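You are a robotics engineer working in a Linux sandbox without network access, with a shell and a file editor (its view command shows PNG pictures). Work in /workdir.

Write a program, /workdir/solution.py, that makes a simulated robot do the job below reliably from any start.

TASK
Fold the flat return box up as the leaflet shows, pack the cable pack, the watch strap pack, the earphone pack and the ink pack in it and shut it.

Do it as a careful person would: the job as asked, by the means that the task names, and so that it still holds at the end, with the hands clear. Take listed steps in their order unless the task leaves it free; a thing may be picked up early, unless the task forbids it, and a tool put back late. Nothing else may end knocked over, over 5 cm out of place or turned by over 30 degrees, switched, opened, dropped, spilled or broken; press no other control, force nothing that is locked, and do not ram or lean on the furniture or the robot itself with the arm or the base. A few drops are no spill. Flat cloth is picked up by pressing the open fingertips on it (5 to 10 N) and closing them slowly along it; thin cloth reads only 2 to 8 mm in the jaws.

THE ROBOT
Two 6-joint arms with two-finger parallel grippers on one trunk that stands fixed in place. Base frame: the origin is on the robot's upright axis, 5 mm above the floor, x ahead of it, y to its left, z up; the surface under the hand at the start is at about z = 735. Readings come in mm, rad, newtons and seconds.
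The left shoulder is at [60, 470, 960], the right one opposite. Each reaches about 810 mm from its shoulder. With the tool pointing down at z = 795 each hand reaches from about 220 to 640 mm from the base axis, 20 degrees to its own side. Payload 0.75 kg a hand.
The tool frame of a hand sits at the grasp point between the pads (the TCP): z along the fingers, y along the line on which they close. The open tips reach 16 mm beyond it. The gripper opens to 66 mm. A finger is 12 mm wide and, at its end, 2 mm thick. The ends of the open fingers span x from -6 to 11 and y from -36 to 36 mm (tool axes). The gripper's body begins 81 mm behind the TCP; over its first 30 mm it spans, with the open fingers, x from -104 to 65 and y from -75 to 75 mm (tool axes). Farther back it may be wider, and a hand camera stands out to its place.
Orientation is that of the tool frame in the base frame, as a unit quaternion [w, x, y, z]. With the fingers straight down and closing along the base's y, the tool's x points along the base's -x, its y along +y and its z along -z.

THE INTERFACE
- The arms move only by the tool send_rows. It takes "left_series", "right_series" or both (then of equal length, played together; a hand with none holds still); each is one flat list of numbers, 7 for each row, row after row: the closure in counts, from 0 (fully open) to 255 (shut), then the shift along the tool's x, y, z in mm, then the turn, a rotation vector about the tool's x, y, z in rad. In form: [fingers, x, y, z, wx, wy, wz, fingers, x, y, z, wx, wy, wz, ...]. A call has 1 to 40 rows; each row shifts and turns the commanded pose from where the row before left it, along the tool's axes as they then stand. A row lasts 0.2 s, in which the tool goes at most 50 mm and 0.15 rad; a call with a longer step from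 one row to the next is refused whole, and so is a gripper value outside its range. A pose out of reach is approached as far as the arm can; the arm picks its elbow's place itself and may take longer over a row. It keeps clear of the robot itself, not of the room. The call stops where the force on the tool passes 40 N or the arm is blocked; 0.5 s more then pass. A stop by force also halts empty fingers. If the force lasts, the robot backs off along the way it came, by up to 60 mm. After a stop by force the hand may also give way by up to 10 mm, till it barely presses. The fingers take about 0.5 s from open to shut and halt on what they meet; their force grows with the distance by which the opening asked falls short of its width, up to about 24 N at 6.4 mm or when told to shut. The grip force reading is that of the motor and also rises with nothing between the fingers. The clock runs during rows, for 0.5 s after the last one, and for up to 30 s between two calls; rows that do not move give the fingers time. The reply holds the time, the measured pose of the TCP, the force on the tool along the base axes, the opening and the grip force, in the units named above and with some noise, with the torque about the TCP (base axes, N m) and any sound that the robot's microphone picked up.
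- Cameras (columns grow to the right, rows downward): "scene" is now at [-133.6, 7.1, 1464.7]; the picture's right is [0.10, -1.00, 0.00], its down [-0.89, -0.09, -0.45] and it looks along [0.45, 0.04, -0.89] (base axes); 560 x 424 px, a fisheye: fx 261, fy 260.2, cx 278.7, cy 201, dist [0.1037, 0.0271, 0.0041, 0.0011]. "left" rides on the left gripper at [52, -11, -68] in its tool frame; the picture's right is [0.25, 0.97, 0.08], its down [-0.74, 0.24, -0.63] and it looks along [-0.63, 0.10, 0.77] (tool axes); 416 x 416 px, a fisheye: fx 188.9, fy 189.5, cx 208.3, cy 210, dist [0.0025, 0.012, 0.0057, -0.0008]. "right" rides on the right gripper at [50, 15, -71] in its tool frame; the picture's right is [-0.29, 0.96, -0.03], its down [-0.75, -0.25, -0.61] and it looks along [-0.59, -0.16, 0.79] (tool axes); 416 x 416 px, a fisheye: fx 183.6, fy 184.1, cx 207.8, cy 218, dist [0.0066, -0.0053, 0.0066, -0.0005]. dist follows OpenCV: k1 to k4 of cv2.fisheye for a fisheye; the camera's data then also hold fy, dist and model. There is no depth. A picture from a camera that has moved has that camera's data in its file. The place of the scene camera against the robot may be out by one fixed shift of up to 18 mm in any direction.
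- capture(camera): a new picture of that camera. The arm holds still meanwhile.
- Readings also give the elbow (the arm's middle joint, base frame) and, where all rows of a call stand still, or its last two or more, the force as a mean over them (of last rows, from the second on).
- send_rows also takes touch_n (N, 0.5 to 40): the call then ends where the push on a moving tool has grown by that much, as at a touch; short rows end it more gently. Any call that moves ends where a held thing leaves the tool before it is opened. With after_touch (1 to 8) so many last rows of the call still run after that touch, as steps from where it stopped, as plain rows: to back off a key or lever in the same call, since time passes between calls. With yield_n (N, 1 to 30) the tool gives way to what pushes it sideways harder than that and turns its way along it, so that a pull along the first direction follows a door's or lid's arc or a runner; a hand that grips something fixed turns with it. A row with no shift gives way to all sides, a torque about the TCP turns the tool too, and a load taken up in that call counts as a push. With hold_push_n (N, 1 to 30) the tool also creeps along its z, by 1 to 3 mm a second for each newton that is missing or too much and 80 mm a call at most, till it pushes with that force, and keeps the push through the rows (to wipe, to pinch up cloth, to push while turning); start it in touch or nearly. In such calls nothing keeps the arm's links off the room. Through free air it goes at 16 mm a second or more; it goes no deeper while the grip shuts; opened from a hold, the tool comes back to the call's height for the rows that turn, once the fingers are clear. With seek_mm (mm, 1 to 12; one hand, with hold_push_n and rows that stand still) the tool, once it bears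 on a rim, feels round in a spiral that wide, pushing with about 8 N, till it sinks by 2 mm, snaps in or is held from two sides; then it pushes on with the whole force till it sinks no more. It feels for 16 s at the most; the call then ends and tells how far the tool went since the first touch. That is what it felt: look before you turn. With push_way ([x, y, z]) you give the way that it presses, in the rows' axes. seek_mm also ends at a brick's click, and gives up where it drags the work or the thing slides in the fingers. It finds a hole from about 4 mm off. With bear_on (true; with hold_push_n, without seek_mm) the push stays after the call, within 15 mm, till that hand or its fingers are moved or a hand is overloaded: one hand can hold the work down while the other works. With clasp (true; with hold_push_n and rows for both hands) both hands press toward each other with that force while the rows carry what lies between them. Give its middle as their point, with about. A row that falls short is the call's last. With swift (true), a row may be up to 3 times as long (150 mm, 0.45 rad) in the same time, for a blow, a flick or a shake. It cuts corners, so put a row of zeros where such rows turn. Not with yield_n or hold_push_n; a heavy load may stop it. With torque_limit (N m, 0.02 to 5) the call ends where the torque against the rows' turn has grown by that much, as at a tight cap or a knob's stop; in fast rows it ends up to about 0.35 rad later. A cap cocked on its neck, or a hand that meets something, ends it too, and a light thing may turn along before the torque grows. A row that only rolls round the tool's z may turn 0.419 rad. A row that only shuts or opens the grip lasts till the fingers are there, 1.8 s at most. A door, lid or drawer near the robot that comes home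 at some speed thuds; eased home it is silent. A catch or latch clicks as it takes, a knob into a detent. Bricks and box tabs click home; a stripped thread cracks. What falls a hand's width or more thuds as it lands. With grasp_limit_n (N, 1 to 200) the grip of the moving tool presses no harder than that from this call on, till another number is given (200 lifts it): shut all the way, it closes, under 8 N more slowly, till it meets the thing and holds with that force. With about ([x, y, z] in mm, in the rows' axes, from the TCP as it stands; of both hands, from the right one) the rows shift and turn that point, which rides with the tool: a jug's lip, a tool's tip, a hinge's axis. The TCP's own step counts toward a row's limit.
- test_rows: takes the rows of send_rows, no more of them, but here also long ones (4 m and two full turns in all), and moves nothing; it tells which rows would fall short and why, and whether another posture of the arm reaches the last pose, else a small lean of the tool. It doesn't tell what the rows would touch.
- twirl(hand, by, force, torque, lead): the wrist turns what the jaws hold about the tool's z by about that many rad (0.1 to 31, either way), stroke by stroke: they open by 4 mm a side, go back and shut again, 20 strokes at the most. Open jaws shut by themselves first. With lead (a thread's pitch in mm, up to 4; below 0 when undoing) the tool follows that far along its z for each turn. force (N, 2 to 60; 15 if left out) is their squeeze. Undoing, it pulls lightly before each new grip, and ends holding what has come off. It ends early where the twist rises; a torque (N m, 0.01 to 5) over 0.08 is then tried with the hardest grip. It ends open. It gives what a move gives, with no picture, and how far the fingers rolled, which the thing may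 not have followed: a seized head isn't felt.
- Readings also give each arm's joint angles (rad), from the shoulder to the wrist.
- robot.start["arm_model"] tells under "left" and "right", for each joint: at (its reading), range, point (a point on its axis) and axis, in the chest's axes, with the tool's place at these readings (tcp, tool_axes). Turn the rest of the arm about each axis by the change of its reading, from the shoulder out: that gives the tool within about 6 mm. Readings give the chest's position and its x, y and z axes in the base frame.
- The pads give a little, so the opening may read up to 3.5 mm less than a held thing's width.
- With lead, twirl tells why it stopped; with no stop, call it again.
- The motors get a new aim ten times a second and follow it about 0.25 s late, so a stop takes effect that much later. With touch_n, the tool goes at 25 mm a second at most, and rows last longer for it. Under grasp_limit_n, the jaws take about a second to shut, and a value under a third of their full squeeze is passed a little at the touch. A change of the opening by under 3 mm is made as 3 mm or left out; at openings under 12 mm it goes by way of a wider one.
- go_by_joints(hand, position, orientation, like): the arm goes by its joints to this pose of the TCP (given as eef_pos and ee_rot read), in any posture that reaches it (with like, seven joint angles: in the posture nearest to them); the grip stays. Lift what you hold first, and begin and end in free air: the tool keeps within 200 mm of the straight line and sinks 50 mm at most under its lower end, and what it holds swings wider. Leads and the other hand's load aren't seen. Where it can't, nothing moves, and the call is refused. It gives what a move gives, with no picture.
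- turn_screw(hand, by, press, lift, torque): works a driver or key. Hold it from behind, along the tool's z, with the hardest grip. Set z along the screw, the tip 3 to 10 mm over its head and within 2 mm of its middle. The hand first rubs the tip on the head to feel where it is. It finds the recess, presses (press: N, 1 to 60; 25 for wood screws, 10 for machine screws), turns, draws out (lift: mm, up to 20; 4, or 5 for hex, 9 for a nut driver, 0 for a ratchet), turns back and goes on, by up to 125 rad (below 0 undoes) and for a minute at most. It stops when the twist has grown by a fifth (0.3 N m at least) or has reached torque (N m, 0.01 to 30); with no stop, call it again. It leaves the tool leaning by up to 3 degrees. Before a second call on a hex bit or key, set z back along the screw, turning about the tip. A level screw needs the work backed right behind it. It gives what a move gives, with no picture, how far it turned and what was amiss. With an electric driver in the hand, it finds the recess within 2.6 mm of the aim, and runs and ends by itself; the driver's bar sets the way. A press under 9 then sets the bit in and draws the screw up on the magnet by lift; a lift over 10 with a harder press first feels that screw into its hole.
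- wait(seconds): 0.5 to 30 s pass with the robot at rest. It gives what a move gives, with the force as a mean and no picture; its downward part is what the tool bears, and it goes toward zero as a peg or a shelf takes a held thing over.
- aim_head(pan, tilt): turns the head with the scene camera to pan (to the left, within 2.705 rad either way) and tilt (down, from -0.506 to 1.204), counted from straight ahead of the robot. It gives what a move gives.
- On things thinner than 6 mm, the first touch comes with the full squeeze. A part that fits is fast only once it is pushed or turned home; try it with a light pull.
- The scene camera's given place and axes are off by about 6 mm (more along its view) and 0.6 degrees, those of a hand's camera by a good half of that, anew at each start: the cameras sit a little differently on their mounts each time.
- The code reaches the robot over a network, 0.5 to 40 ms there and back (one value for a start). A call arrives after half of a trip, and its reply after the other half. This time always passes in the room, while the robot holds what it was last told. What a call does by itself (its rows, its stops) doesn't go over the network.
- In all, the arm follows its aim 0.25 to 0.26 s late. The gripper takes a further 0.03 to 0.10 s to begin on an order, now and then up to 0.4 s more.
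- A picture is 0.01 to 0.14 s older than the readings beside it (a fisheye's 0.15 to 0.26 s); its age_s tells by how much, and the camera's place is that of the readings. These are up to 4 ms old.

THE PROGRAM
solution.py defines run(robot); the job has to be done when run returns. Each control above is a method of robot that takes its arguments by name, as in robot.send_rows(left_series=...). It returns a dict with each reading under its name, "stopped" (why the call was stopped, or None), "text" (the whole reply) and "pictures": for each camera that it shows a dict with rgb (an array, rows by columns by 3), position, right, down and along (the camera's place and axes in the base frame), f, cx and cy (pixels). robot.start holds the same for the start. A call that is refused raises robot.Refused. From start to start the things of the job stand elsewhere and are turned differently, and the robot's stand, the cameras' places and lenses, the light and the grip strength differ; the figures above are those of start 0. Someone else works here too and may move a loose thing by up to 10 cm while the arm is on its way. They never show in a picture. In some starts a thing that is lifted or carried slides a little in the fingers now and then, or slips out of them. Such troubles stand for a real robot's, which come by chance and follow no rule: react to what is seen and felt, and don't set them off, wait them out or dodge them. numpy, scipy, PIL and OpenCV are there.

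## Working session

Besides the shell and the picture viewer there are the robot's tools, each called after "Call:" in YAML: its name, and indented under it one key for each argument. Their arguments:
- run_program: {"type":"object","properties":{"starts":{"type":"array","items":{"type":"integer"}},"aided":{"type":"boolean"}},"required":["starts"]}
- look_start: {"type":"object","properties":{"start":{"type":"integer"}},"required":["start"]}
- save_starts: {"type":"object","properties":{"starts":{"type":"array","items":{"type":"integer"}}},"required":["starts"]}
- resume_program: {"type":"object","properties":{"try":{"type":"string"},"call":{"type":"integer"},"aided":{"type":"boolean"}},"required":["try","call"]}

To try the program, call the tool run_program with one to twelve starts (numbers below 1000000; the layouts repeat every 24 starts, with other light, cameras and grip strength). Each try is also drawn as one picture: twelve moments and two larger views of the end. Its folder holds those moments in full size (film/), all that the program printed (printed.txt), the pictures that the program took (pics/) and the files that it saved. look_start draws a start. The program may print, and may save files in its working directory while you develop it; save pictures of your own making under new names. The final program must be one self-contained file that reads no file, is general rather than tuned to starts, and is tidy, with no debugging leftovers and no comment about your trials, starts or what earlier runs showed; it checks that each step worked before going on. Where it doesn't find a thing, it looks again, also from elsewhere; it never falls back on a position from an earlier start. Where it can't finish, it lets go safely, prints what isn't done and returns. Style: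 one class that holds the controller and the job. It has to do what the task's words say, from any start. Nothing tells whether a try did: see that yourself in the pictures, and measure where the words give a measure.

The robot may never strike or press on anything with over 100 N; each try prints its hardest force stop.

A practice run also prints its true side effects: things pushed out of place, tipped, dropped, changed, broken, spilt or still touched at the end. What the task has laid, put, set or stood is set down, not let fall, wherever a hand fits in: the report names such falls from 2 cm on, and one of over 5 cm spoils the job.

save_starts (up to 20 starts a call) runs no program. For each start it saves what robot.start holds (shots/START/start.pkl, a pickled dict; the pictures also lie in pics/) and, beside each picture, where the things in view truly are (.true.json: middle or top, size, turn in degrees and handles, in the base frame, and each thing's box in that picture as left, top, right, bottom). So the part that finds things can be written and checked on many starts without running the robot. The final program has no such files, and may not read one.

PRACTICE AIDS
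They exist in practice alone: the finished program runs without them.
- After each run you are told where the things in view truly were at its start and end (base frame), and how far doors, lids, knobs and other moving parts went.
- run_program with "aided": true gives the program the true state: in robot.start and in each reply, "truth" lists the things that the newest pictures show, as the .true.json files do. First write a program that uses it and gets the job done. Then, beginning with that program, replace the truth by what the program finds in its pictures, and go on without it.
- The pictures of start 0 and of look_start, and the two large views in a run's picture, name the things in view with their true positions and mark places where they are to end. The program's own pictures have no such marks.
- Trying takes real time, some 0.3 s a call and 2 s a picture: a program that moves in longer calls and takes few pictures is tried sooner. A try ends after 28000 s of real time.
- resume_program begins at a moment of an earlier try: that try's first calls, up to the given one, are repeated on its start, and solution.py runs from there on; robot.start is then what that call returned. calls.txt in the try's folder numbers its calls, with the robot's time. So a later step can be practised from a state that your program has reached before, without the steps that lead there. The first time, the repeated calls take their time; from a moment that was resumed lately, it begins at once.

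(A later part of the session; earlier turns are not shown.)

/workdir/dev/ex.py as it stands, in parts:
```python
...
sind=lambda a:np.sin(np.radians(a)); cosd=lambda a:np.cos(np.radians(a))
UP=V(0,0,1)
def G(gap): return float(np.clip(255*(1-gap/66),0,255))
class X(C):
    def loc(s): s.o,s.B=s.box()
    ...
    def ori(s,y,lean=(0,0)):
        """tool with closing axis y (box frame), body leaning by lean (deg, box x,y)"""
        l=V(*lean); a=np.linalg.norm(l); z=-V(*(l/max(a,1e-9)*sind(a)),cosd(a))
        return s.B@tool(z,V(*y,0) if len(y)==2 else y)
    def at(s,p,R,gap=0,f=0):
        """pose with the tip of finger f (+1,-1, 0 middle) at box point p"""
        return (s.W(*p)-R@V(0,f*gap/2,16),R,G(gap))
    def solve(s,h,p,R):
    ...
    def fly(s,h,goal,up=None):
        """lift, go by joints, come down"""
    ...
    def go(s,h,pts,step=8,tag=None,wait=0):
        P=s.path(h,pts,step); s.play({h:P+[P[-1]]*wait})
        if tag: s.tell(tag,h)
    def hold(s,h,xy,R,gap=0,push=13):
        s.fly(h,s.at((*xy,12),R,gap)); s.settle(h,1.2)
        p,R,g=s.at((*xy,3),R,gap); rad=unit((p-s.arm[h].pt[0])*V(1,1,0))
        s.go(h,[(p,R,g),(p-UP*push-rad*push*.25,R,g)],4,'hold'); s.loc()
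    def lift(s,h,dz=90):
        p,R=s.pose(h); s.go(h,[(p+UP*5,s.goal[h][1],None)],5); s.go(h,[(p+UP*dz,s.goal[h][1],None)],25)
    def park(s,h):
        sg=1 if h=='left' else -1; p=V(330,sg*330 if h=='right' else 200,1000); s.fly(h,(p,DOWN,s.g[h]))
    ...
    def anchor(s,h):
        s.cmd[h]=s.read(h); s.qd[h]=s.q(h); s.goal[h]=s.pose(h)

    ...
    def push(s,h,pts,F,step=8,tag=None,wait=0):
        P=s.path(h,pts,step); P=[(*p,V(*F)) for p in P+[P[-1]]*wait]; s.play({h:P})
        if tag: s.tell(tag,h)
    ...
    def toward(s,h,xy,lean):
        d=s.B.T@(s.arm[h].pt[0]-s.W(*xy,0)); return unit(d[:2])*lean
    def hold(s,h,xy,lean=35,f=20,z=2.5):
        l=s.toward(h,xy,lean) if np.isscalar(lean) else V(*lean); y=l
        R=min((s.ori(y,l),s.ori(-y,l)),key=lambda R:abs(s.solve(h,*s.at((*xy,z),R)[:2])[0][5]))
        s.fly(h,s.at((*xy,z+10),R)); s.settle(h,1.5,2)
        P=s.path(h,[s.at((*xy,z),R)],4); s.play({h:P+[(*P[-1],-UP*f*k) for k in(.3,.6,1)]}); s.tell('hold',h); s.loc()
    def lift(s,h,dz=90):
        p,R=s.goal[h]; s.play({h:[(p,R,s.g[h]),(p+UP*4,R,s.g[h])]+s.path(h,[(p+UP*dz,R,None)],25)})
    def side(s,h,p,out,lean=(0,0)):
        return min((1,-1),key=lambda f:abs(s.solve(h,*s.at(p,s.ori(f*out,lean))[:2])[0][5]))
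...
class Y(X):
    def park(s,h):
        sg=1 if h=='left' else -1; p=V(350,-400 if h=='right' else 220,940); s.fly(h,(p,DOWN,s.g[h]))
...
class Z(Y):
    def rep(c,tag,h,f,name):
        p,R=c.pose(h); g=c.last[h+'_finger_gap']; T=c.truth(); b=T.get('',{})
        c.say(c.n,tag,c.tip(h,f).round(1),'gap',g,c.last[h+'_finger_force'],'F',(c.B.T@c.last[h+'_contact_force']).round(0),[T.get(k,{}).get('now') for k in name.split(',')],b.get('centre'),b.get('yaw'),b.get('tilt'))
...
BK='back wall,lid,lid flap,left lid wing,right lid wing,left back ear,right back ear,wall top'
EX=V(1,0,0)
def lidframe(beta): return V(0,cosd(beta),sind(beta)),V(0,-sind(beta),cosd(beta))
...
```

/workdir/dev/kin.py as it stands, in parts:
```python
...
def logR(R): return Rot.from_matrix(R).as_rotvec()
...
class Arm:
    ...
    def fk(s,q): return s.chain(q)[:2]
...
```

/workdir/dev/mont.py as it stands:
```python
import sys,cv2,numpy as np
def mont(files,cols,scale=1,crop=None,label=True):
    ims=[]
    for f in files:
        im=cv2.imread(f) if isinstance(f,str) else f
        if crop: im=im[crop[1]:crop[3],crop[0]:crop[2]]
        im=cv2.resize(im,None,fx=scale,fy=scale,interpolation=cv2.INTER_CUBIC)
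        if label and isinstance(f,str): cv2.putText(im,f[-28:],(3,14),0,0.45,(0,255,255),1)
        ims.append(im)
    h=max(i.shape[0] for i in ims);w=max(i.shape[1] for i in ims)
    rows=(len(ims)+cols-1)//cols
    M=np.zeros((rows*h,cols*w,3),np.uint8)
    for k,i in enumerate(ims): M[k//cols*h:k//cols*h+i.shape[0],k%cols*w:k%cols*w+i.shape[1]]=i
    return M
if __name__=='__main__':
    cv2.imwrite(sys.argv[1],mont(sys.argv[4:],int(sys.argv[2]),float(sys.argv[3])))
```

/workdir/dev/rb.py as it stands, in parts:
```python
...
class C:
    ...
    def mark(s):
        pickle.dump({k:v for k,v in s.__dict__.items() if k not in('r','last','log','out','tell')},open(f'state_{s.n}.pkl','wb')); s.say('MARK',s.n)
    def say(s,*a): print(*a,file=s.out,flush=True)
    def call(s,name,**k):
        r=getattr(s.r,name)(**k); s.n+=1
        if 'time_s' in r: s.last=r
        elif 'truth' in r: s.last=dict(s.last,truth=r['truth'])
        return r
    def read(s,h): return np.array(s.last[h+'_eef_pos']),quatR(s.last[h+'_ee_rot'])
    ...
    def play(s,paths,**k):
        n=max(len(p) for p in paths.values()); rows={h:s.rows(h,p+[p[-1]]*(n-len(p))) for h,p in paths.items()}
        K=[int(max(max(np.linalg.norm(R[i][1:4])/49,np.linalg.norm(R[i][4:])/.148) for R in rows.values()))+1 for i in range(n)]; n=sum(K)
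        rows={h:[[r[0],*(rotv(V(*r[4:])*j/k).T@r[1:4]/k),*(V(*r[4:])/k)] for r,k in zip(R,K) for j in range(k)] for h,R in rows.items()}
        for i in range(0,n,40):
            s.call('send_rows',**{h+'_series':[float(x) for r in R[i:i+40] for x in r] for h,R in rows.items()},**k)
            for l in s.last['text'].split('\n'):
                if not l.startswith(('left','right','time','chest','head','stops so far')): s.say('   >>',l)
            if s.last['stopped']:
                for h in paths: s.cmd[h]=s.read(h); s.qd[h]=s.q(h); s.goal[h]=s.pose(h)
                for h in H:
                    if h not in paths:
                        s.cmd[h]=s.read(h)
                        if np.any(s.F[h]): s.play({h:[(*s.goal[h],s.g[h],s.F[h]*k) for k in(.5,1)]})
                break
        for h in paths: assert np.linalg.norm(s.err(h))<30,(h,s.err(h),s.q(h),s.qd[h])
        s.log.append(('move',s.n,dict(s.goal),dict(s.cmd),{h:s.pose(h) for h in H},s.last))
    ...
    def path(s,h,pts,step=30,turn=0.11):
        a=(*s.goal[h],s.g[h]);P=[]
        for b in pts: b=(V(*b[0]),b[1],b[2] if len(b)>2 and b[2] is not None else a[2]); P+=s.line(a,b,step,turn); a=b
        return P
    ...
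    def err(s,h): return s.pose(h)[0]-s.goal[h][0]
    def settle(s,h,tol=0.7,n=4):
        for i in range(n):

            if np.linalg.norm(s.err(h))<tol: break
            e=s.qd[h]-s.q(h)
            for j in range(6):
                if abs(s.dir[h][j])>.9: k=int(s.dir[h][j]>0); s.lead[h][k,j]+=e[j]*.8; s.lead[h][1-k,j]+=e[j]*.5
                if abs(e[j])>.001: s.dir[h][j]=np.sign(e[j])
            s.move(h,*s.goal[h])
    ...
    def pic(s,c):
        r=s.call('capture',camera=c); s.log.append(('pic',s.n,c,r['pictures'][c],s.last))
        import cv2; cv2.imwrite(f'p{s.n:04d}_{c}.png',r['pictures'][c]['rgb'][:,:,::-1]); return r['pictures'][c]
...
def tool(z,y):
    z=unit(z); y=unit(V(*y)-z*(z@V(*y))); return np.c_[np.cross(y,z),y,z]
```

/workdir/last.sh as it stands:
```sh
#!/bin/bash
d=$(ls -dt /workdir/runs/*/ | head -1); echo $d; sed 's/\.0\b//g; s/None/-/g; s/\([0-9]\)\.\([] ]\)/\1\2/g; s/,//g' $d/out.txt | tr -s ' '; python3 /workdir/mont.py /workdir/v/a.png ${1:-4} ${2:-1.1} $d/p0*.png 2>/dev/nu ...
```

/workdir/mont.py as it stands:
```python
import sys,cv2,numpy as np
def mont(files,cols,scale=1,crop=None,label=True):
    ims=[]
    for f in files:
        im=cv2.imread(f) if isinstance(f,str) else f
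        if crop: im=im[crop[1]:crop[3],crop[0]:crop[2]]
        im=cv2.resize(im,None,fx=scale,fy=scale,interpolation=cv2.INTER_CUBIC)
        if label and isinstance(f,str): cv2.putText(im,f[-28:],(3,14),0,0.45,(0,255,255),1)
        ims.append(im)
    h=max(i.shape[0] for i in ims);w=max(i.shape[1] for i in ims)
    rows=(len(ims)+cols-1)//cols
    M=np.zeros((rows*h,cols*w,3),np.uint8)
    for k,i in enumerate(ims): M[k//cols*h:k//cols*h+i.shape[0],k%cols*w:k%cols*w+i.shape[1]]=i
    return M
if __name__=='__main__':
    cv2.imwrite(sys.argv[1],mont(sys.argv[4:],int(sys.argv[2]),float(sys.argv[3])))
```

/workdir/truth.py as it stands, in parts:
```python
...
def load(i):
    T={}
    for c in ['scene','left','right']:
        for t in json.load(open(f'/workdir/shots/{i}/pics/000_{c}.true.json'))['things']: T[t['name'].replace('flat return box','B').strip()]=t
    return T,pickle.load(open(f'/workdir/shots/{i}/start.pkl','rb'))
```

Call:
resume_program:
  try: "062_start4"
  call: 300
  aided: true

```text
start 4: the program ran to its end; ended at 711 s after 57 calls; force stops 0; side effects: none; picture: runs/065_start4/film.png
truly, at the start (base frame, mm): flat return box middle [315.0, -120.0, 736.0], turned -89.0 degrees; cable pack middle [302.0, 94.0, 747.0], turned -144.0 degrees; flat return box inside top [317.0, -120.0, 737.0], turned -89.0 degrees; watch strap pack middle [304.0, 173.0, 747.0], turned -143.0 degrees; earphone pack middle [401.0, 96.0, 748.0], turned 105.0 degrees; ink pack middle [413.0, 186.0, 748.0], turned 105.0 degrees; flat return box back wall middle [407.0, -119.0, 736.0], turned to -0.0 degrees (shut 90.0, open 0.0); flat return box right side middle [317.0, -229.0, 736.0], turned to 0.0 degrees (shut 90.0, open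 0.0); flat return box front wall middle [223.0, -121.0, 736.0], turned to -0.0 degrees (shut 90.0, open 0.0); flat return box left side middle [314.0, -11.0, 736.0], turned to 0.0 degrees (shut 90.0, open 0.0); flat return box wall top middle [198.0, -122.0, 736.0], turned to -0.0 degrees (shut 90.0, open 0.0); flat return box right back ear middle [408.0, -227.0, 736.0], turned to 0.0 degrees (shut 90.0, open 0.0); flat return box right front ear middle [223.0, -230.0, 736.0], turned to -0.0 degrees (shut 90.0, open 0.0); flat return box left back ear middle [405.0, -10.0, 736.0], turned to 0.0 degrees (shut 90.0, open 0.0); flat return box inner wall middle [172.0, -122.0, 736.0], turned to 0.0 degrees (shut 90.0, open 0.0); flat return box left front ear middle [219.0, -12.0, 736.0], turned to -0.0 degrees (shut 90.0, open 0.0)
truly, at the end (base frame, mm): flat return box middle [319.0, -109.0, 736.0], turned -172.0 degrees; cable pack middle [302.0, 94.0, 747.0], turned -144.0 degrees; flat return box inside top [319.0, -111.0, 737.0], turned -172.0 degrees; watch strap pack middle [304.0, 173.0, 747.0], turned -143.0 degrees; earphone pack middle [401.0, 96.0, 748.0], turned 105.0 degrees; ink pack middle [413.0, 186.0, 748.0], turned 105.0 degrees; flat return box wall top middle [309.0, -44.0, 782.0], turned to 76.7 degrees (shut 90.0, open 0.0); flat return box inner wall middle [310.0, -47.0, 760.0], turned to 102.2 degrees (shut 90.0, open 0.0); flat return box front wall middle [309.0, -40.0, 759.0], turned to 89.5 degrees (shut 90.0, open 0.0); flat return box right front ear middle [251.0, -52.0, 759.0], turned to 89.6 degrees (shut 90.0, open 0.0); flat return box lid flap middle [347.0, -304.0, 862.0], turned to 70.9 degrees (shut 90.0, open 0.0);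 flat return box right side middle [232.0, -121.0, 759.0], turned to 88.8 degrees (shut 90.0, open 0.0); flat return box left side middle [405.0, -97.0, 759.0], turned to 88.8 degrees (shut 90.0, open 0.0); flat return box right back ear middle [267.0, -183.0, 759.0], turned to 89.0 degrees (shut 90.0, open 0.0); flat return box left back ear middle [389.0, -166.0, 759.0], turned to 88.8 degrees (shut 90.0, open 0.0); flat return box back wall middle [331.0, -195.0, 750.0], turned to 39.0 degrees (shut 90.0, open 0.0)
truly, parts that move: flat return box back wall turns from 90 (shut) to 0 (open) degrees: -0 at the start, -0 to 41.9 on the way, 39 at the end; flat return box right side turns from 90 (shut) to 0 (open) degrees: 0 at the start, 0 to 88.8 on the way, 88.8 at the end; flat return box front wall turns from 90 (shut) to 0 (open) degrees: -0 at the start, -0 to 90.1 on the way, 89.5 at the end; flat return box left side turns from 90 (shut) to 0 (open) degrees: 0 at the start, 0 to 88.8 on the way, 88.8 at the end; flat return box wall top turns from 90 (shut) to 0 (open) degrees: -0 at the start, -0 to 77.6 on the way, 76.7 at the end; flat return box right back ear turns from 90 (shut) to 0 (open) degrees: 0 at the start, 0 to 89 on the way, 89 at the end; flat return box right front ear turns from 90 (shut) to 0 (open) degrees: -0 at the start, -0 to 89.6 on the way, 89.6 at the end; flat return box left back ear turns from 90 (shut) to 0 (open) degrees: 0 at the start, 0 to 88.9 on the way, 88.8 at the end
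```

```bash
cd /workdir && ./last.sh 4 0.7
```

```text
/workdir/runs/065_start4/
fast left [ 1.14 0.67 1.68 -0.41 -0.01 2 ] [ 1.14 0.64 1.68 -0.06 0.02 1.65]
fast left [ 1.14 0.68 1.68 0.23 -0.02 1.36] [ 1.14 0.67 1.68 -0.6 -0.01 2.2 ]
320 grip [-106.1 177.8 89.4] gap 1.7 33 F [ 1 -0 0] [- -0.3 -0.8 0.1 - 88.9 - 76.5] [331 -136 736] -167 0
321 60 [-94.9 165.2 104.6] gap 2 32.6 F [-6 1 -0] [- 0.1 -0.8 57.8 - 88.9 - 76.5] [331 -136 736] -166 0
322 118 [-71.6 164.2 106.3] gap 1.7 33 F [-4 0 0] [- -0.2 -6.7 116 - 88.9 - 76.5] [331 -136 736] -166 0
326 up [-98.2 217.8 171.6] gap 23.8 0.1 F [-0 -0 -2] [- - -1.4 64.9 - 88.9 89 76.6] [331 -136 736] -167 0
MARK 327
330 in [-59.4 183.5 74.4] gap 52.9 0.1 F [-5 1 -4] [41.9 0.7 -0.7 64.9 - 88.9 - 76.6] [331 -136 736] -167 0
332 90 [-60.8 173.7 85.7] gap 42 0.3 F [-6 1 -3] [- 0.7 -0.2 91.4 - - - 76.6] [331 -136 736] -167 0
333 135 [-62.8 176.9 89.7] gap 25.5 0.9 F [-6 2 -0] [- 0.9 -0.2 106.3 - - - 76.6] [326 -138 736] -170 0
 >> stopped in row 5 (right hand): the held thing left the tool; the commanded pose is now the measured one
 >> stopped in row 2 (right hand): the held thing left the tool; the commanded pose is now the measured one
335 175 [-62.6 178.8 89 ] gap 6.7 3.8 F [-1 1 1] [- -2.2 -0.2 155.6 - - - 76.7] [325 -139 736] -171 0
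336 shut [-62.6 177.9 90.1] gap 7 5.2 F [3 2 3] [- -2 -0.2 155.5 - - - 76.7] [325 -139 736] -171 0
339 out [-60.4 251 134.6] gap 49.8 0.1 F [-0 -0 -3] [- 0.3 -0.2 89.5 - 88.9 89 76.7] [324 -138 736] -171 0
MARK 339
342 grip [ 0.3 217.3 123.9] gap 1.7 33.4 F [-1 -0 2] [- 0.1 -0.6 89.5 90.8 - 89 76.7] [324 -138 736] -171 0
343 70 [ 2.3 197.4 130 ] gap 2 33.1 F [1 2 1] [- 2.6 67.5 89.5 90.8 - 89 76.7] [325 -139 736] -172 0
344 125 [ 1.8 209.3 85.3] gap 1.7 33.2 F [2 1 2] [25 0.6 123.4 89.5 90.8 - - 76.7] [325 -139 736] -172 0
348 up [ 2.5 181.3 178 ] gap 29.7 0.2 F [ 0 -1 -2] [- 0.2 69.6 89.5 90.8 - 89 76.7] [323 -140 736] -171 0
MARK 349
351 at [ -0 216.6 151.9] gap 40.9 0.1 F [-2 0 1] [- 0.2 69.6 89.5 90.8 - - 76.7] [323 -140 736] -171 0
352 (110 14) [ 1.1 182.3 125.4] gap 40.9 0 F [-1 1 1] [- 0.3 74.7 89.5 90.8 - - 76.7] [321 -126 736] -171 0
353 (175 0) [ 2.5 179.8 95.4] gap 4.8 0 F [ 1 -0 1] [- -0.2 70.9 89.5 90.8 - - 76.7] [319 -109 736] -172 0
355 shut [ 2.4 181.8 93.3] gap 0 26.1 F [-0 0 1] [- -0.2 70.9 89.5 90.8 - - 76.7] [319 -109 736] -172 0
MARK 355
357 out [ 0.5 230.5 165.5] gap 35 0.1 F [-1 -1 -3] [39 - 70.9 - - 88.8 89 76.7] [319 -109 736] -172 0
MARK 357
```

```bash
cd /workdir && cat >> dev/ex.py <<'EOF'
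def lidpt(b,l,r,n=0): u,m=lidframe(b+l); return V(0,69,1.5)+45.2*lidframe(b)[0]+r*u+n*m
def flap2(c,h,beta,r=27):
    u,n=lidframe(beta); f=np.sign((c.B.T@c.goal[h][1][:,0])@EX)*np.sign(tool(-u,n)[0,0])
    def P(e,w,back=0,ask=None,b=beta,l=0):
        u,n=lidframe(b+l); p=r*V(cosd(e),sind(e))+1.5*V(sind(e),-cosd(e)); g=p[1]+1.5+w
        return (*c.at(lidpt(b,l,127.8+p[0]+back,p[1]),c.B@tool(-u,f*n),g,f)[:2],G(g if ask is None else ask))
    c.fly(h,P(65,16,25),190); c.settle(h,1.5,1); c.rep('at',h,f,BK)
    for A in(((65,16),(80,16),(95,16),(110,14)),((120,6),(135,0),(150,0),(160,0))): c.go(h,[P(*a) for a in A],4); c.rep(A[-1],h,f,BK)
    c.go(h,[(*c.goal[h],255)],wait=1); c.go(h,[P(175,0,ask=0)]); c.rep('shut',h,f,BK); c.mark()
    c.lift('left'); c.park('left')
    for A in(((55,0),(70,0),(88,0)),((90,15),(90,30),(90,45))): c.push(h,[P(175,0,0,0,*a) for a in A],-UP*3); c.rep(A[-1],h,f,BK)
    c.call('wait',seconds=6); c.mark()
    c.go(h,[P(175,0,0,0,*a) for a in((70,35),(52,25))]); c.rep('back',h,f,BK)
    c.go(h,[P(e,6,b=52,l=25) for e in(160,140,120,100,80)]+[P(80,8,50,b=52,l=25)],8); c.pic(h); c.rep('out',h,f,BK); c.loc(); c.mark()
def shut(c,h,b0=52,l0=25):
    f=c.side(h,(0,0,100),V(0,1,0))
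    def P(b,l,t,d=18,fw=0): R=c.ori((0,f),(0,-t)); return c.at(lidpt(b,l,127.8-d,-4-d*max(0,sind(t+27-(b+l-90))))-V(0,fw,0),R)
    c.fly(h,P(b0-8,l0,10),220)
    for A in(((b0,l0,15),(70,32,25),(90,42,30)),((90,55,25,18,3),(90,65,20,18,3)),((90,78,10,18,3),),((90,86,0,18,3),),((90,91,0,18,3),)):
        c.go(h,[P(*a) for a in A],6); c.pic('scene'); c.rep(A[-1],h,0,BK); c.mark()
    for F in(8,16,25): c.push(h,[P(90,92,0,18,3)],-UP*F,wait=1); c.rep(F,h,0,BK)
    c.call('wait',seconds=8); c.mark(); c.lift(h,120); c.pic('scene'); c.rep('off',h,0,BK)
EOF
cat > solution.py <<'EOF'
import sys; sys.path.insert(0,'/workdir/dev')
from ex import *
def run(robot):
    c=Z(robot,state=('065_start4',349)); h='right'; L='left'; c.tell=lambda *a:0; c.pic('scene'); c.loc()
    c.lift(L,50); c.hold(L,(0,0),40,18)
    flap2(c,h,39)
    R=c.goal[L][1]; l=c.toward(L,(0,-72),35); R=min((c.ori(l,l),c.ori(-l,l)),key=lambda R:abs(c.solve(L,*c.at((0,-72,35),R)[:2])[0][5]))
    c.fly(L,c.at((0,-85,35),R)); c.go(L,[c.at((0,-73,35),R)]); c.mark()
    shut(c,h)
EOF
```

```text
(no output)
```

Call:
resume_program:
  try: "065_start4"
  call: 349
  aided: true

```text
start 4: the program crashed; ended at 704 s after 4 calls; force stops 0; side effects: none; picture: runs/066_start4/film.png
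truly, at the start (base frame, mm): flat return box middle [315.0, -120.0, 736.0], turned -89.0 degrees; cable pack middle [302.0, 94.0, 747.0], turned -144.0 degrees; flat return box inside top [317.0, -120.0, 737.0], turned -89.0 degrees; watch strap pack middle [304.0, 173.0, 747.0], turned -143.0 degrees; earphone pack middle [401.0, 96.0, 748.0], turned 105.0 degrees; ink pack middle [413.0, 186.0, 748.0], turned 105.0 degrees; flat return box back wall middle [407.0, -119.0, 736.0], turned to -0.0 degrees (shut 90.0, open 0.0); flat return box right side middle [317.0, -229.0, 736.0], turned to 0.0 degrees (shut 90.0, open 0.0); flat return box front wall middle [223.0, -121.0, 736.0], turned to -0.0 degrees (shut 90.0, open 0.0); flat return box left side middle [314.0, -11.0, 736.0], turned to 0.0 degrees (shut 90.0, open 0.0); flat return box wall top middle [198.0, -122.0, 736.0], turned to -0.0 degrees (shut 90.0, open 0.0); flat return box right back ear middle [408.0, -227.0, 736.0], turned to 0.0 degrees (shut 90.0, open 0.0); flat return box right front ear middle [223.0, -230.0, 736.0], turned to -0.0 degrees (shut 90.0, open 0.0); flat return box left back ear middle [405.0, -10.0, 736.0], turned to 0.0 degrees (shut 90.0, open 0.0); flat return box inner wall middle [172.0, -122.0, 736.0], turned to 0.0 degrees (shut 90.0, open 0.0); flat return box left front ear middle [219.0, -12.0, 736.0], turned to -0.0 degrees (shut 90.0, open 0.0)
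truly, at the end (base frame, mm): flat return box middle [323.0, -140.0, 736.0], turned -171.0 degrees; cable pack middle [302.0, 94.0, 747.0], turned -144.0 degrees; flat return box inside top [323.0, -142.0, 737.0], turned -171.0 degrees; watch strap pack middle [304.0, 173.0, 747.0], turned -143.0 degrees; flat return box left side middle [409.0, -127.0, 759.0], turned to 88.8 degrees (shut 90.0, open 0.0); flat return box left front ear middle [370.0, -66.0, 759.0], turned to 89.6 degrees (shut 90.0, open 0.0); flat return box inner wall middle [313.0, -79.0, 760.0], turned to 102.2 degrees (shut 90.0, open 0.0); flat return box wall top middle [312.0, -75.0, 782.0], turned to 76.7 degrees (shut 90.0, open 0.0); flat return box lid flap middle [353.0, -335.0, 862.0], turned to 69.6 degrees (shut 90.0, open 0.0); flat return box front wall middle [312.0, -72.0, 759.0], turned to 89.5 degrees (shut 90.0, open 0.0); flat return box left back ear middle [394.0, -196.0, 759.0], turned to 88.8 degrees (shut 90.0, open 0.0); flat return box back wall middle [336.0, -226.0, 750.0], turned to 38.9 degrees (shut 90.0, open 0.0); flat return box lid middle [346.0, -292.0, 805.0], turned to 0.2 degrees (shut 90.0, open 0.0); flat return box right side middle [237.0, -153.0, 759.0], turned to 88.8 degrees (shut 90.0, open 0.0); flat return box right back ear middle [272.0, -215.0, 759.0], turned to 89.0 degrees (shut 90.0, open 0.0); flat return box right lid wing middle [264.0, -296.0, 819.0], turned to 90.8 degrees (shut 90.0, open 0.0)
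truly, parts that move: flat return box back wall turns from 90 (shut) to 0 (open) degrees: -0 at the start, -0 to 39.7 on the way, 38.9 at the end; flat return box right side turns from 90 (shut) to 0 (open) degrees: 0 at the start, 0 to 88.8 on the way, 88.8 at the end; flat return box front wall turns from 90 (shut) to 0 (open) degrees: -0 at the start, -0 to 90.1 on the way, 89.5 at the end; flat return box left side turns from 90 (shut) to 0 (open) degrees: 0 at the start, 0 to 88.8 on the way, 88.8 at the end; flat return box wall top turns from 90 (shut) to 0 (open) degrees: -0 at the start, -0 to 77.6 on the way, 76.7 at the end; flat return box right back ear turns from 90 (shut) to 0 (open) degrees: 0 at the start, 0 to 89 on the way, 89 at the end; flat return box right front ear turns from 90 (shut) to 0 (open) degrees: -0 at the start, -0 to 89.6 on the way, 89.6 at the end; flat return box left back ear turns from 90 (shut) to 0 (open) degrees: 0 at the start, 0 to 88.9 on the way, 88.8 at the end
Traceback (most recent call last):
  File "solution.py", line 5, in run
    c.lift(L,50); c.hold(L,(0,0),40,18)
                  ~~~~~~^^^^^^^^^^^^^^^
  File "/workdir/dev/ex.py", line 78, in hold
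    s.fly(h,s.at((*xy,z+10),R)); s.settle(h,1.5,2)
    ~~~~~^^^^^^^^^^^^^^^^^^^^^^
  File "/workdir/dev/ex.py", line 32, in fly
    P+=s.line(P[-1],goal,15); s.play({h:P})
                              ~~~~~~^^^^^^^
  File "/workdir/dev/rb.py", line 54, in play
    for h in paths: assert np.linalg.norm(s.err(h))<30,(h,s.err(h),s.q(h),s.qd[h])
                           ^^^^^^^^^^^^^^^^^^^^^^^^^^^
AssertionError: ('left', array([39.61,  8.01, 17.  ]), array([ 1.17,  0.94,  1.24, -0.87,  0.26, -0.68]), array([ 1.17,  0.95,  1.23, -0.02,  0.25, -1.53]))
```

```bash
cd /workdir && ./last.sh 4 0.7
```

```text
/workdir/runs/066_start4/
fast left [1.14 0.64 1.69 0.29 0.02 1.31] [ 1.14 0.68 1.68 -0.67 -0.03 2.27]
```

```bash
cd /workdir && cat >> dev/ex.py <<'EOF'
def jump(c,h,p,R):
    q,e=c.solve(h,p,R); pp,RR=c.arm[h].fk(q); x,y,z,w=Rot.from_matrix(RR).as_quat()
    c.call('go_by_joints',hand=h,position=pp.tolist(),orientation=[w,x,y,z],like=np.insert(q,2,0).tolist()); c.anchor(h); c.say('jump',c.q(h)-q,c.last['stopped'],c.last['time_s'])
EOF
python3 - <<'EOF'
s=open('/workdir/solution.py').read()
s=s.replace("c.hold(L,(0,0),40,18)","jump(c,L,V(300,20,900),DOWN); c.hold(L,(0,0),33,18)").replace("c.toward(L,(0,-72),35)","c.toward(L,(0,-72),22)")
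open('/workdir/solution.py','w').write(s)
EOF
```

```text
(no output)
```

Call:
resume_program:
  try: "065_start4"
  call: 349
  aided: true

```text
start 4: the program crashed; ended at 707 s after 5 calls; force stops 0; side effects: none; picture: runs/067_start4/film.png
truly, at the start (base frame, mm): flat return box middle [315.0, -120.0, 736.0], turned -89.0 degrees; cable pack middle [302.0, 94.0, 747.0], turned -144.0 degrees; flat return box inside top [317.0, -120.0, 737.0], turned -89.0 degrees; watch strap pack middle [304.0, 173.0, 747.0], turned -143.0 degrees; earphone pack middle [401.0, 96.0, 748.0], turned 105.0 degrees; ink pack middle [413.0, 186.0, 748.0], turned 105.0 degrees; flat return box back wall middle [407.0, -119.0, 736.0], turned to -0.0 degrees (shut 90.0, open 0.0); flat return box right side middle [317.0, -229.0, 736.0], turned to 0.0 degrees (shut 90.0, open 0.0); flat return box front wall middle [223.0, -121.0, 736.0], turned to -0.0 degrees (shut 90.0, open 0.0); flat return box left side middle [314.0, -11.0, 736.0], turned to 0.0 degrees (shut 90.0, open 0.0); flat return box wall top middle [198.0, -122.0, 736.0], turned to -0.0 degrees (shut 90.0, open 0.0); flat return box right back ear middle [408.0, -227.0, 736.0], turned to 0.0 degrees (shut 90.0, open 0.0); flat return box right front ear middle [223.0, -230.0, 736.0], turned to -0.0 degrees (shut 90.0, open 0.0); flat return box left back ear middle [405.0, -10.0, 736.0], turned to 0.0 degrees (shut 90.0, open 0.0); flat return box inner wall middle [172.0, -122.0, 736.0], turned to 0.0 degrees (shut 90.0, open 0.0); flat return box left front ear middle [219.0, -12.0, 736.0], turned to -0.0 degrees (shut 90.0, open 0.0)
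truly, at the end (base frame, mm): flat return box middle [323.0, -140.0, 736.0], turned -171.0 degrees; cable pack middle [302.0, 94.0, 747.0], turned -144.0 degrees; flat return box inside top [323.0, -142.0, 737.0], turned -171.0 degrees; watch strap pack middle [304.0, 173.0, 747.0], turned -143.0 degrees; flat return box left side middle [409.0, -127.0, 759.0], turned to 88.8 degrees (shut 90.0, open 0.0); flat return box lid flap middle [353.0, -335.0, 862.0], turned to 69.6 degrees (shut 90.0, open 0.0); flat return box left back ear middle [394.0, -196.0, 759.0], turned to 88.8 degrees (shut 90.0, open 0.0); flat return box wall top middle [312.0, -75.0, 782.0], turned to 76.7 degrees (shut 90.0, open 0.0); flat return box inner wall middle [313.0, -79.0, 760.0], turned to 102.2 degrees (shut 90.0, open 0.0); flat return box front wall middle [312.0, -72.0, 759.0], turned to 89.5 degrees (shut 90.0, open 0.0); flat return box back wall middle [336.0, -226.0, 750.0], turned to 39.0 degrees (shut 90.0, open 0.0); flat return box lid middle [346.0, -292.0, 805.0], turned to 0.2 degrees (shut 90.0, open 0.0); flat return box right front ear middle [255.0, -84.0, 759.0], turned to 89.6 degrees (shut 90.0, open 0.0); flat return box right lid wing middle [264.0, -296.0, 820.0], turned to 90.8 degrees (shut 90.0, open 0.0); flat return box left lid wing middle [426.0, -271.0, 820.0], turned to 89.5 degrees (shut 90.0, open 0.0); flat return box right back ear middle [272.0, -215.0, 759.0], turned to 89.0 degrees (shut 90.0, open 0.0)
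truly, parts that move: flat return box back wall turns from 90 (shut) to 0 (open) degrees: -0 at the start, -0 to 39 on the way, 39 at the end; flat return box right side turns from 90 (shut) to 0 (open) degrees: 0 at the start, 0 to 88.8 on the way, 88.8 at the end; flat return box front wall turns from 90 (shut) to 0 (open) degrees: -0 at the start, -0 to 89.5 on the way, 89.5 at the end; flat return box left side turns from 90 (shut) to 0 (open) degrees: 0 at the start, 0 to 88.8 on the way, 88.8 at the end; flat return box wall top turns from 90 (shut) to 0 (open) degrees: -0 at the start, -0 to 76.7 on the way, 76.7 at the end; flat return box right back ear turns from 90 (shut) to 0 (open) degrees: 0 at the start, 0 to 89 on the way, 89 at the end; flat return box right front ear turns from 90 (shut) to 0 (open) degrees: -0 at the start, -0 to 89.6 on the way, 89.6 at the end; flat return box left back ear turns from 90 (shut) to 0 (open) degrees: 0 at the start, 0 to 88.8 on the way, 88.8 at the end
Traceback (most recent call last):
  File "solution.py", line 5, in run
    c.lift(L,50); jump(c,L,V(300,20,900),DOWN); c.hold(L,(0,0),33,18)
                                                ~~~~~~^^^^^^^^^^^^^^^
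  File "/workdir/dev/ex.py", line 78, in hold
    s.fly(h,s.at((*xy,z+10),R)); s.settle(h,1.5,2)
    ~~~~~^^^^^^^^^^^^^^^^^^^^^^
  File "/workdir/dev/ex.py", line 32, in fly
    P+=s.line(P[-1],goal,15); s.play({h:P})
                              ~~~~~~^^^^^^^
  File "/workdir/dev/rb.py", line 54, in play
    for h in paths: assert np.linalg.norm(s.err(h))<30,(h,s.err(h),s.q(h),s.qd[h])
                           ^^^^^^^^^^^^^^^^^^^^^^^^^^^
AssertionError: ('left', array([67.33, 13.12, 22.17]), array([ 1.17,  1.  ,  1.07, -0.78,  0.48, -0.82]), array([ 1.17,  0.99,  1.08, -0.02,  0.48, -1.53]))
```

```bash
cd /workdir && ./last.sh 4 0.7
```

```text
/workdir/runs/067_start4/
fast left [1.14 0.64 1.69 0.29 0.02 1.31] [ 1.14 0.68 1.68 -0.67 -0.03 2.27]
jump [ 0 0.01 0.02 -0 -0 0 ] - 694.1
```

```bash
cd /workdir && python3 - <<'EOF'
s=open('dev/rb.py').read()
s=s.replace("if not l.startswith(('left','right','time','chest','head','stops so far'))","if not l.startswith(('left_','right_','time','chest','head','stops so far','left joints allow','right joints allow'))")
open('dev/rb.py','w').write(s)
EOF
ls runs/067_start4/film | tail -1; python3 -c "
import cv2,glob
f=sorted(glob.glob('runs/067_start4/film/*'))[-1]; a=cv2.imread(f); print(a.shape); cv2.imwrite('v/a.png',cv2.resize(a,None,fx=1.6,fy=1.6))"
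```

```text
11_707s.png
(400, 640, 3)
```

View /workdir/v/a.png

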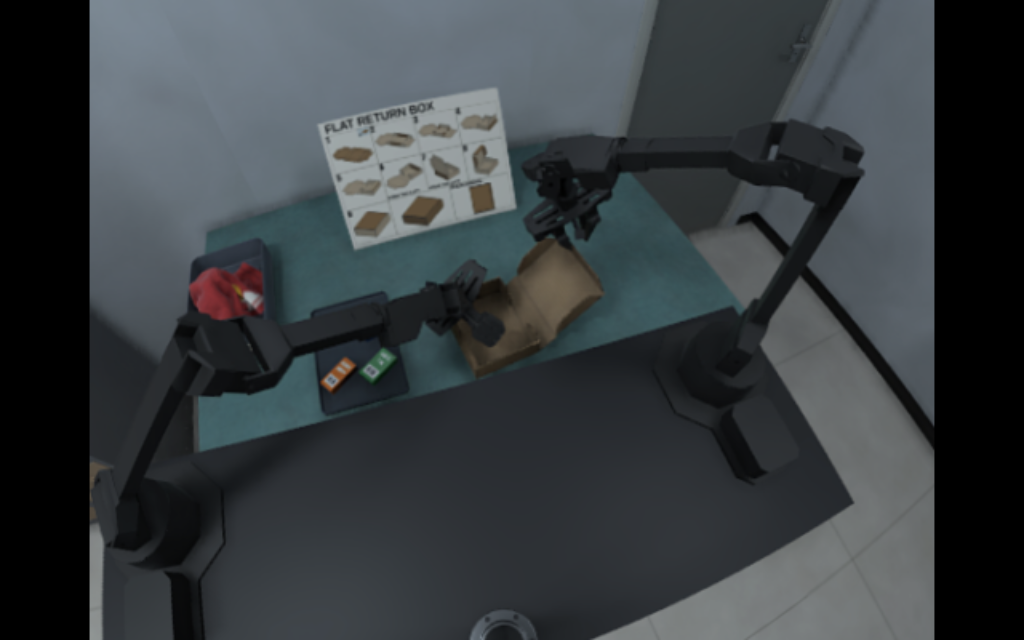

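Call:
resume_program:
  try: "065_start4"
  call: 349
  aided: true

```text
start 4: the program crashed; ended at 706 s after 5 calls; force stops 0; side effects: none; picture: runs/068_start4/film.png
truly, at the start (base frame, mm): flat return box middle [315.0, -120.0, 736.0], turned -89.0 degrees; cable pack middle [302.0, 94.0, 747.0], turned -144.0 degrees; flat return box inside top [317.0, -120.0, 737.0], turned -89.0 degrees; watch strap pack middle [304.0, 173.0, 747.0], turned -143.0 degrees; earphone pack middle [401.0, 96.0, 748.0], turned 105.0 degrees; ink pack middle [413.0, 186.0, 748.0], turned 105.0 degrees; flat return box back wall middle [407.0, -119.0, 736.0], turned to -0.0 degrees (shut 90.0, open 0.0); flat return box right side middle [317.0, -229.0, 736.0], turned to 0.0 degrees (shut 90.0, open 0.0); flat return box front wall middle [223.0, -121.0, 736.0], turned to -0.0 degrees (shut 90.0, open 0.0); flat return box left side middle [314.0, -11.0, 736.0], turned to 0.0 degrees (shut 90.0, open 0.0); flat return box wall top middle [198.0, -122.0, 736.0], turned to -0.0 degrees (shut 90.0, open 0.0); flat return box right back ear middle [408.0, -227.0, 736.0], turned to 0.0 degrees (shut 90.0, open 0.0); flat return box right front ear middle [223.0, -230.0, 736.0], turned to -0.0 degrees (shut 90.0, open 0.0); flat return box left back ear middle [405.0, -10.0, 736.0], turned to 0.0 degrees (shut 90.0, open 0.0); flat return box inner wall middle [172.0, -122.0, 736.0], turned to 0.0 degrees (shut 90.0, open 0.0); flat return box left front ear middle [219.0, -12.0, 736.0], turned to -0.0 degrees (shut 90.0, open 0.0)
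truly, at the end (base frame, mm): flat return box middle [323.0, -140.0, 736.0], turned -171.0 degrees; cable pack middle [302.0, 94.0, 747.0], turned -144.0 degrees; flat return box inside top [323.0, -142.0, 737.0], turned -171.0 degrees; watch strap pack middle [304.0, 173.0, 747.0], turned -143.0 degrees; flat return box left side middle [409.0, -127.0, 759.0], turned to 88.8 degrees (shut 90.0, open 0.0); flat return box lid flap middle [353.0, -335.0, 862.0], turned to 69.6 degrees (shut 90.0, open 0.0); flat return box left back ear middle [394.0, -196.0, 759.0], turned to 88.8 degrees (shut 90.0, open 0.0); flat return box inner wall middle [313.0, -79.0, 760.0], turned to 102.2 degrees (shut 90.0, open 0.0); flat return box wall top middle [312.0, -75.0, 782.0], turned to 76.7 degrees (shut 90.0, open 0.0); flat return box front wall middle [312.0, -72.0, 759.0], turned to 89.5 degrees (shut 90.0, open 0.0); flat return box back wall middle [336.0, -226.0, 750.0], turned to 39.0 degrees (shut 90.0, open 0.0); flat return box lid middle [346.0, -292.0, 805.0], turned to 0.2 degrees (shut 90.0, open 0.0); flat return box right front ear middle [255.0, -84.0, 759.0], turned to 89.6 degrees (shut 90.0, open 0.0); flat return box right lid wing middle [264.0, -296.0, 820.0], turned to 90.8 degrees (shut 90.0, open 0.0); flat return box left lid wing middle [426.0, -271.0, 820.0], turned to 89.5 degrees (shut 90.0, open 0.0); flat return box right back ear middle [272.0, -215.0, 759.0], turned to 89.0 degrees (shut 90.0, open 0.0)
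truly, parts that move: flat return box back wall turns from 90 (shut) to 0 (open) degrees: -0 at the start, -0 to 39 on the way, 39 at the end; flat return box right side turns from 90 (shut) to 0 (open) degrees: 0 at the start, 0 to 88.8 on the way, 88.8 at the end; flat return box front wall turns from 90 (shut) to 0 (open) degrees: -0 at the start, -0 to 89.5 on the way, 89.5 at the end; flat return box left side turns from 90 (shut) to 0 (open) degrees: 0 at the start, 0 to 88.8 on the way, 88.8 at the end; flat return box wall top turns from 90 (shut) to 0 (open) degrees: -0 at the start, -0 to 76.7 on the way, 76.7 at the end; flat return box right back ear turns from 90 (shut) to 0 (open) degrees: 0 at the start, 0 to 89 on the way, 89 at the end; flat return box right front ear turns from 90 (shut) to 0 (open) degrees: -0 at the start, -0 to 89.6 on the way, 89.6 at the end; flat return box left back ear turns from 90 (shut) to 0 (open) degrees: 0 at the start, 0 to 88.8 on the way, 88.8 at the end
Traceback (most recent call last):
  File "solution.py", line 5, in run
    c.lift(L,50); jump(c,L,V(300,20,900),DOWN); c.hold(L,(0,0),33,18)
                                                ~~~~~~^^^^^^^^^^^^^^^
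  File "/workdir/dev/ex.py", line 78, in hold
    s.fly(h,s.at((*xy,z+10),R)); s.settle(h,1.5,2)
    ~~~~~^^^^^^^^^^^^^^^^^^^^^^
  File "/workdir/dev/ex.py", line 32, in fly
    P+=s.line(P[-1],goal,15); s.play({h:P})
                              ~~~~~~^^^^^^^
  File "/workdir/dev/rb.py", line 54, in play
    for h in paths: assert np.linalg.norm(s.err(h))<30,(h,s.err(h),s.q(h),s.qd[h])
                           ^^^^^^^^^^^^^^^^^^^^^^^^^^^
AssertionError: ('left', array([62.9 , 13.02, 18.68]), array([ 1.17,  1.  ,  1.06, -0.71,  0.49, -0.84]), array([ 1.17,  0.99,  1.08, -0.02,  0.48, -1.53]))
```

```bash
cd /workdir && ./last.sh 4 0.7
```

```text
/workdir/runs/068_start4/
fast left [1.14 0.64 1.69 0.29 0.02 1.31] [ 1.14 0.68 1.68 -0.67 -0.03 2.27]
jump [ 0 0.01 0.01 -0.01 -0 0 ] - 693.7
```

```bash
cd /workdir && python3 - <<'EOF'
s=open('/workdir/dev/rb.py').read()
s=s.replace("<30,(h,s.err(h),s.q(h),s.qd[h])","<30,(h,s.err(h),s.q(h),s.qd[h],s.qc,s.cmd[h][0],s.last['text'])")
open('/workdir/dev/rb.py','w').write(s)
import sys; sys.path.insert(0,'dev')
from ex import *
S=pickle.load(open(f'runs/065_start4/state_349.pkl','rb')); h='left'
print(S['cmd'][h][0],S['goal'][h][0],S['arm'][h].fk(S['qd'][h])[0],S['lead'][h]*1000,S['qd'][h],S['F'][h], logR(S['cmd'][h][1]@S['arm'][h].fk(S['qd'][h])[1].T))
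EOF
```

```text
[304.2 -65.7 797.5] [308.93 -63.06 795.  ] [304.21 -65.73 797.54] [[  -0.55   -1.     -2.25 -769.17    2.22  473.13]
 [  -0.88   -1.6    -1.41 -480.73    1.38  757.01]] [ 1.14  0.69  1.68 -0.45 -0.04  2.05] [ -0.  -0. -16.] [-0. -0.  0.]
```

```bash
cd /workdir && sed -i 's/            e=s.qd\[h\]-s.q(h)$/            e=np.clip(s.qd[h]-s.q(h),-.015,.015)/' dev/rb.py && sed -i 's/    c.lift(L,50);/    c.lead[L]*=0; c.lift(L,50);/' solution.py
```

```text
(no output)
```

Call:
resume_program:
  try: "065_start4"
  call: 349
  aided: true

```text
start 4: the program crashed; ended at 691 s after 2 calls; force stops 0; side effects: none; picture: runs/069_start4/film.png
truly, at the start (base frame, mm): flat return box middle [315.0, -120.0, 736.0], turned -89.0 degrees; cable pack middle [302.0, 94.0, 747.0], turned -144.0 degrees; flat return box inside top [317.0, -120.0, 737.0], turned -89.0 degrees; watch strap pack middle [304.0, 173.0, 747.0], turned -143.0 degrees; earphone pack middle [401.0, 96.0, 748.0], turned 105.0 degrees; ink pack middle [413.0, 186.0, 748.0], turned 105.0 degrees; flat return box back wall middle [407.0, -119.0, 736.0], turned to -0.0 degrees (shut 90.0, open 0.0); flat return box right side middle [317.0, -229.0, 736.0], turned to 0.0 degrees (shut 90.0, open 0.0); flat return box front wall middle [223.0, -121.0, 736.0], turned to -0.0 degrees (shut 90.0, open 0.0); flat return box left side middle [314.0, -11.0, 736.0], turned to 0.0 degrees (shut 90.0, open 0.0); flat return box wall top middle [198.0, -122.0, 736.0], turned to -0.0 degrees (shut 90.0, open 0.0); flat return box right back ear middle [408.0, -227.0, 736.0], turned to 0.0 degrees (shut 90.0, open 0.0); flat return box right front ear middle [223.0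, -230.0, 736.0], turned to -0.0 degrees (shut 90.0, open 0.0); flat return box left back ear middle [405.0, -10.0, 736.0], turned to 0.0 degrees (shut 90.0, open 0.0); flat return box inner wall middle [172.0, -122.0, 736.0], turned to 0.0 degrees (shut 90.0, open 0.0); flat return box left front ear middle [219.0, -12.0, 736.0], turned to -0.0 degrees (shut 90.0, open 0.0)
truly, at the end (base frame, mm): flat return box middle [323.0, -140.0, 736.0], turned -171.0 degrees; cable pack middle [302.0, 94.0, 747.0], turned -144.0 degrees; flat return box inside top [323.0, -142.0, 737.0], turned -171.0 degrees; watch strap pack middle [304.0, 173.0, 747.0], turned -143.0 degrees; flat return box wall top middle [312.0, -75.0, 782.0], turned to 76.7 degrees (shut 90.0, open 0.0); flat return box front wall middle [312.0, -72.0, 759.0], turned to 89.5 degrees (shut 90.0, open 0.0); flat return box inner wall middle [313.0, -79.0, 760.0], turned to 102.2 degrees (shut 90.0, open 0.0); flat return box lid flap middle [353.0, -335.0, 862.0], turned to 69.6 degrees (shut 90.0, open 0.0); flat return box right front ear middle [255.0, -84.0, 759.0], turned to 89.6 degrees (shut 90.0, open 0.0); flat return box left front ear middle [370.0, -66.0, 759.0], turned to 89.6 degrees (shut 90.0, open 0.0); flat return box right side middle [237.0, -153.0, 759.0], turned to 88.8 degrees (shut 90.0, open 0.0); flat return box left side middle [409.0, -127.0, 759.0], turned to 88.8 degrees (shut 90.0, open 0.0); flat return box lid middle [346.0, -292.0, 805.0], turned to 0.2 degrees (shut 90.0, open 0.0); flat return box right lid wing middle [264.0, -296.0, 820.0], turned to 90.8 degrees (shut 90.0, open 0.0); flat return box left lid wing middle [426.0, -271.0, 820.0], turned to 89.5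 degrees (shut 90.0, open 0.0); flat return box right back ear middle [272.0, -215.0, 759.0], turned to 89.0 degrees (shut 90.0, open 0.0)
truly, parts that move: flat return box back wall turns from 90 (shut) to 0 (open) degrees: -0 at the start, -0 to -0 on the way, -0 at the end; flat return box right side turns from 90 (shut) to 0 (open) degrees: 0 at the start, 0 to 88.8 on the way, 88.8 at the end; flat return box front wall turns from 90 (shut) to 0 (open) degrees: -0 at the start, -0 to 89.5 on the way, 89.5 at the end; flat return box left side turns from 90 (shut) to 0 (open) degrees: 0 at the start, 0 to 88.8 on the way, 88.8 at the end; flat return box wall top turns from 90 (shut) to 0 (open) degrees: -0 at the start, -0 to 76.7 on the way, 76.7 at the end; flat return box right back ear turns from 90 (shut) to 0 (open) degrees: 0 at the start, 0 to 89 on the way, 89 at the end; flat return box right front ear turns from 90 (shut) to 0 (open) degrees: -0 at the start, -0 to 89.6 on the way, 89.6 at the end; flat return box left back ear turns from 90 (shut) to 0 (open) degrees: 0 at the start, 0 to 0 on the way, 0 at the end
Traceback (most recent call last):
  File "solution.py", line 5, in run
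    c.lead[L]*=0; c.lift(L,50); jump(c,L,V(300,20,900),DOWN); c.hold(L,(0,0),33,18)
                  ~~~~~~^^^^^^
  File "/workdir/dev/ex.py", line 81, in lift
    p,R=s.goal[h]; s.play({h:[(p,R,s.g[h]),(p+UP*4,R,s.g[h])]+s.path(h,[(p+UP*dz,R,None)],25)})
                   ~~~~~~^^^^^^^^^^^^^^^^^^^^^^^^^^^^^^^^^^^^^^^^^^^^^^^^^^^^^^^^^^^^^^^^^^^^^^
  File "/workdir/dev/rb.py", line 54, in play
    for h in paths: assert np.linalg.norm(s.err(h))<30,(h,s.err(h),s.q(h),s.qd[h],s.qc,s.cmd[h][0],s.last['text'])
                           ^^^^^^^^^^^^^^^^^^^^^^^^^^^
AssertionError: ('left', array([  1.54,  -1.  , -39.31]), array([ 1.14,  0.67,  1.68, -0.47, -0.02,  2.07]), array([1.14, 0.58, 1.68, 0.1 , 0.08, 1.5 ]), array([1.13, 0.56, 1.67, 0.1 , 0.08, 1.5 ]), array([309.38, -68.81, 863.  ]), "time_s: 691.4\nleft_eef_pos: [305.7, -66.7, 808.2]\nleft_ee_rot: [0.075, -0.21, 0.895, -0.385]\nleft_contact_force: [1.6, -3.6, -3.6]\nleft_wrist_torque: [-0.08, -0.01, -0.03]\nleft_finger_gap: 0.0\nleft_finger_force: 26.0\nleft_joint angles: [1.138, 0.672, 0.0, 1.681, -0.471, -0.021, 2.072]\nleft_elbow: [158.0, 258.1, 1158.1]\nleft hand out of reach, approached as far as the arm can: row 3 (row 3: the arm can't take that pose from this posture; short by 13.0 mm and 0.017 rad)\nright_eef_pos: [351.0, -316.2, 929.6]\nright_ee_rot: [0.0, -0.107, 0.979, -0.175]\nright_contact_force: [-1.0, -0.3, -2.1]\nright_wrist_torque: [0.07, -0.07, 0.07]\nright_finger_gap: 29.7\nright_finger_force: 0.0\nright_joint angles: [0.665, 0.11, 0.0, 1.925, -0.309, 1.311, 0.557]\nright_elbow: [132.9, -413.0, 1251.9]\nleft joints allow a turn about the tool's z of: [6.283, -1.92]\nchest position: [-0.0, 0.0, 960.2]\nchest axes: [[1.0, 0.0, 0.0], [0.0, 1.0, 0.0], [0.0, 0.0, 1.0]]\nhead pan, tilt: [-0.302, 1.0]\nstops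 so far: 1, the hardest at 44 N")
```

```bash
cd /workdir && ./last.sh 4 0.7
```

```text
/workdir/runs/069_start4/
fast left [1.14 0.64 1.69 0.29 0.02 1.31] [ 1.14 0.68 1.68 -0.67 -0.03 2.27]
 >> left hand out of reach approached as far as the arm can: row 3 (row 3: the arm can't take that pose from this posture; short by 13 mm and 0.017 rad)
```

```bash
cd /workdir && sed -i 's/c.lead\[L\]\*=0; c.lift(L,50);/c.lead[L]*=0; c.F[L]*=0;/' solution.py && sed -i "s/,s.qc,s.cmd\[h\]\[0\],s.last\['text'\])/)/" dev/rb.py
```

```text
(no output)
```

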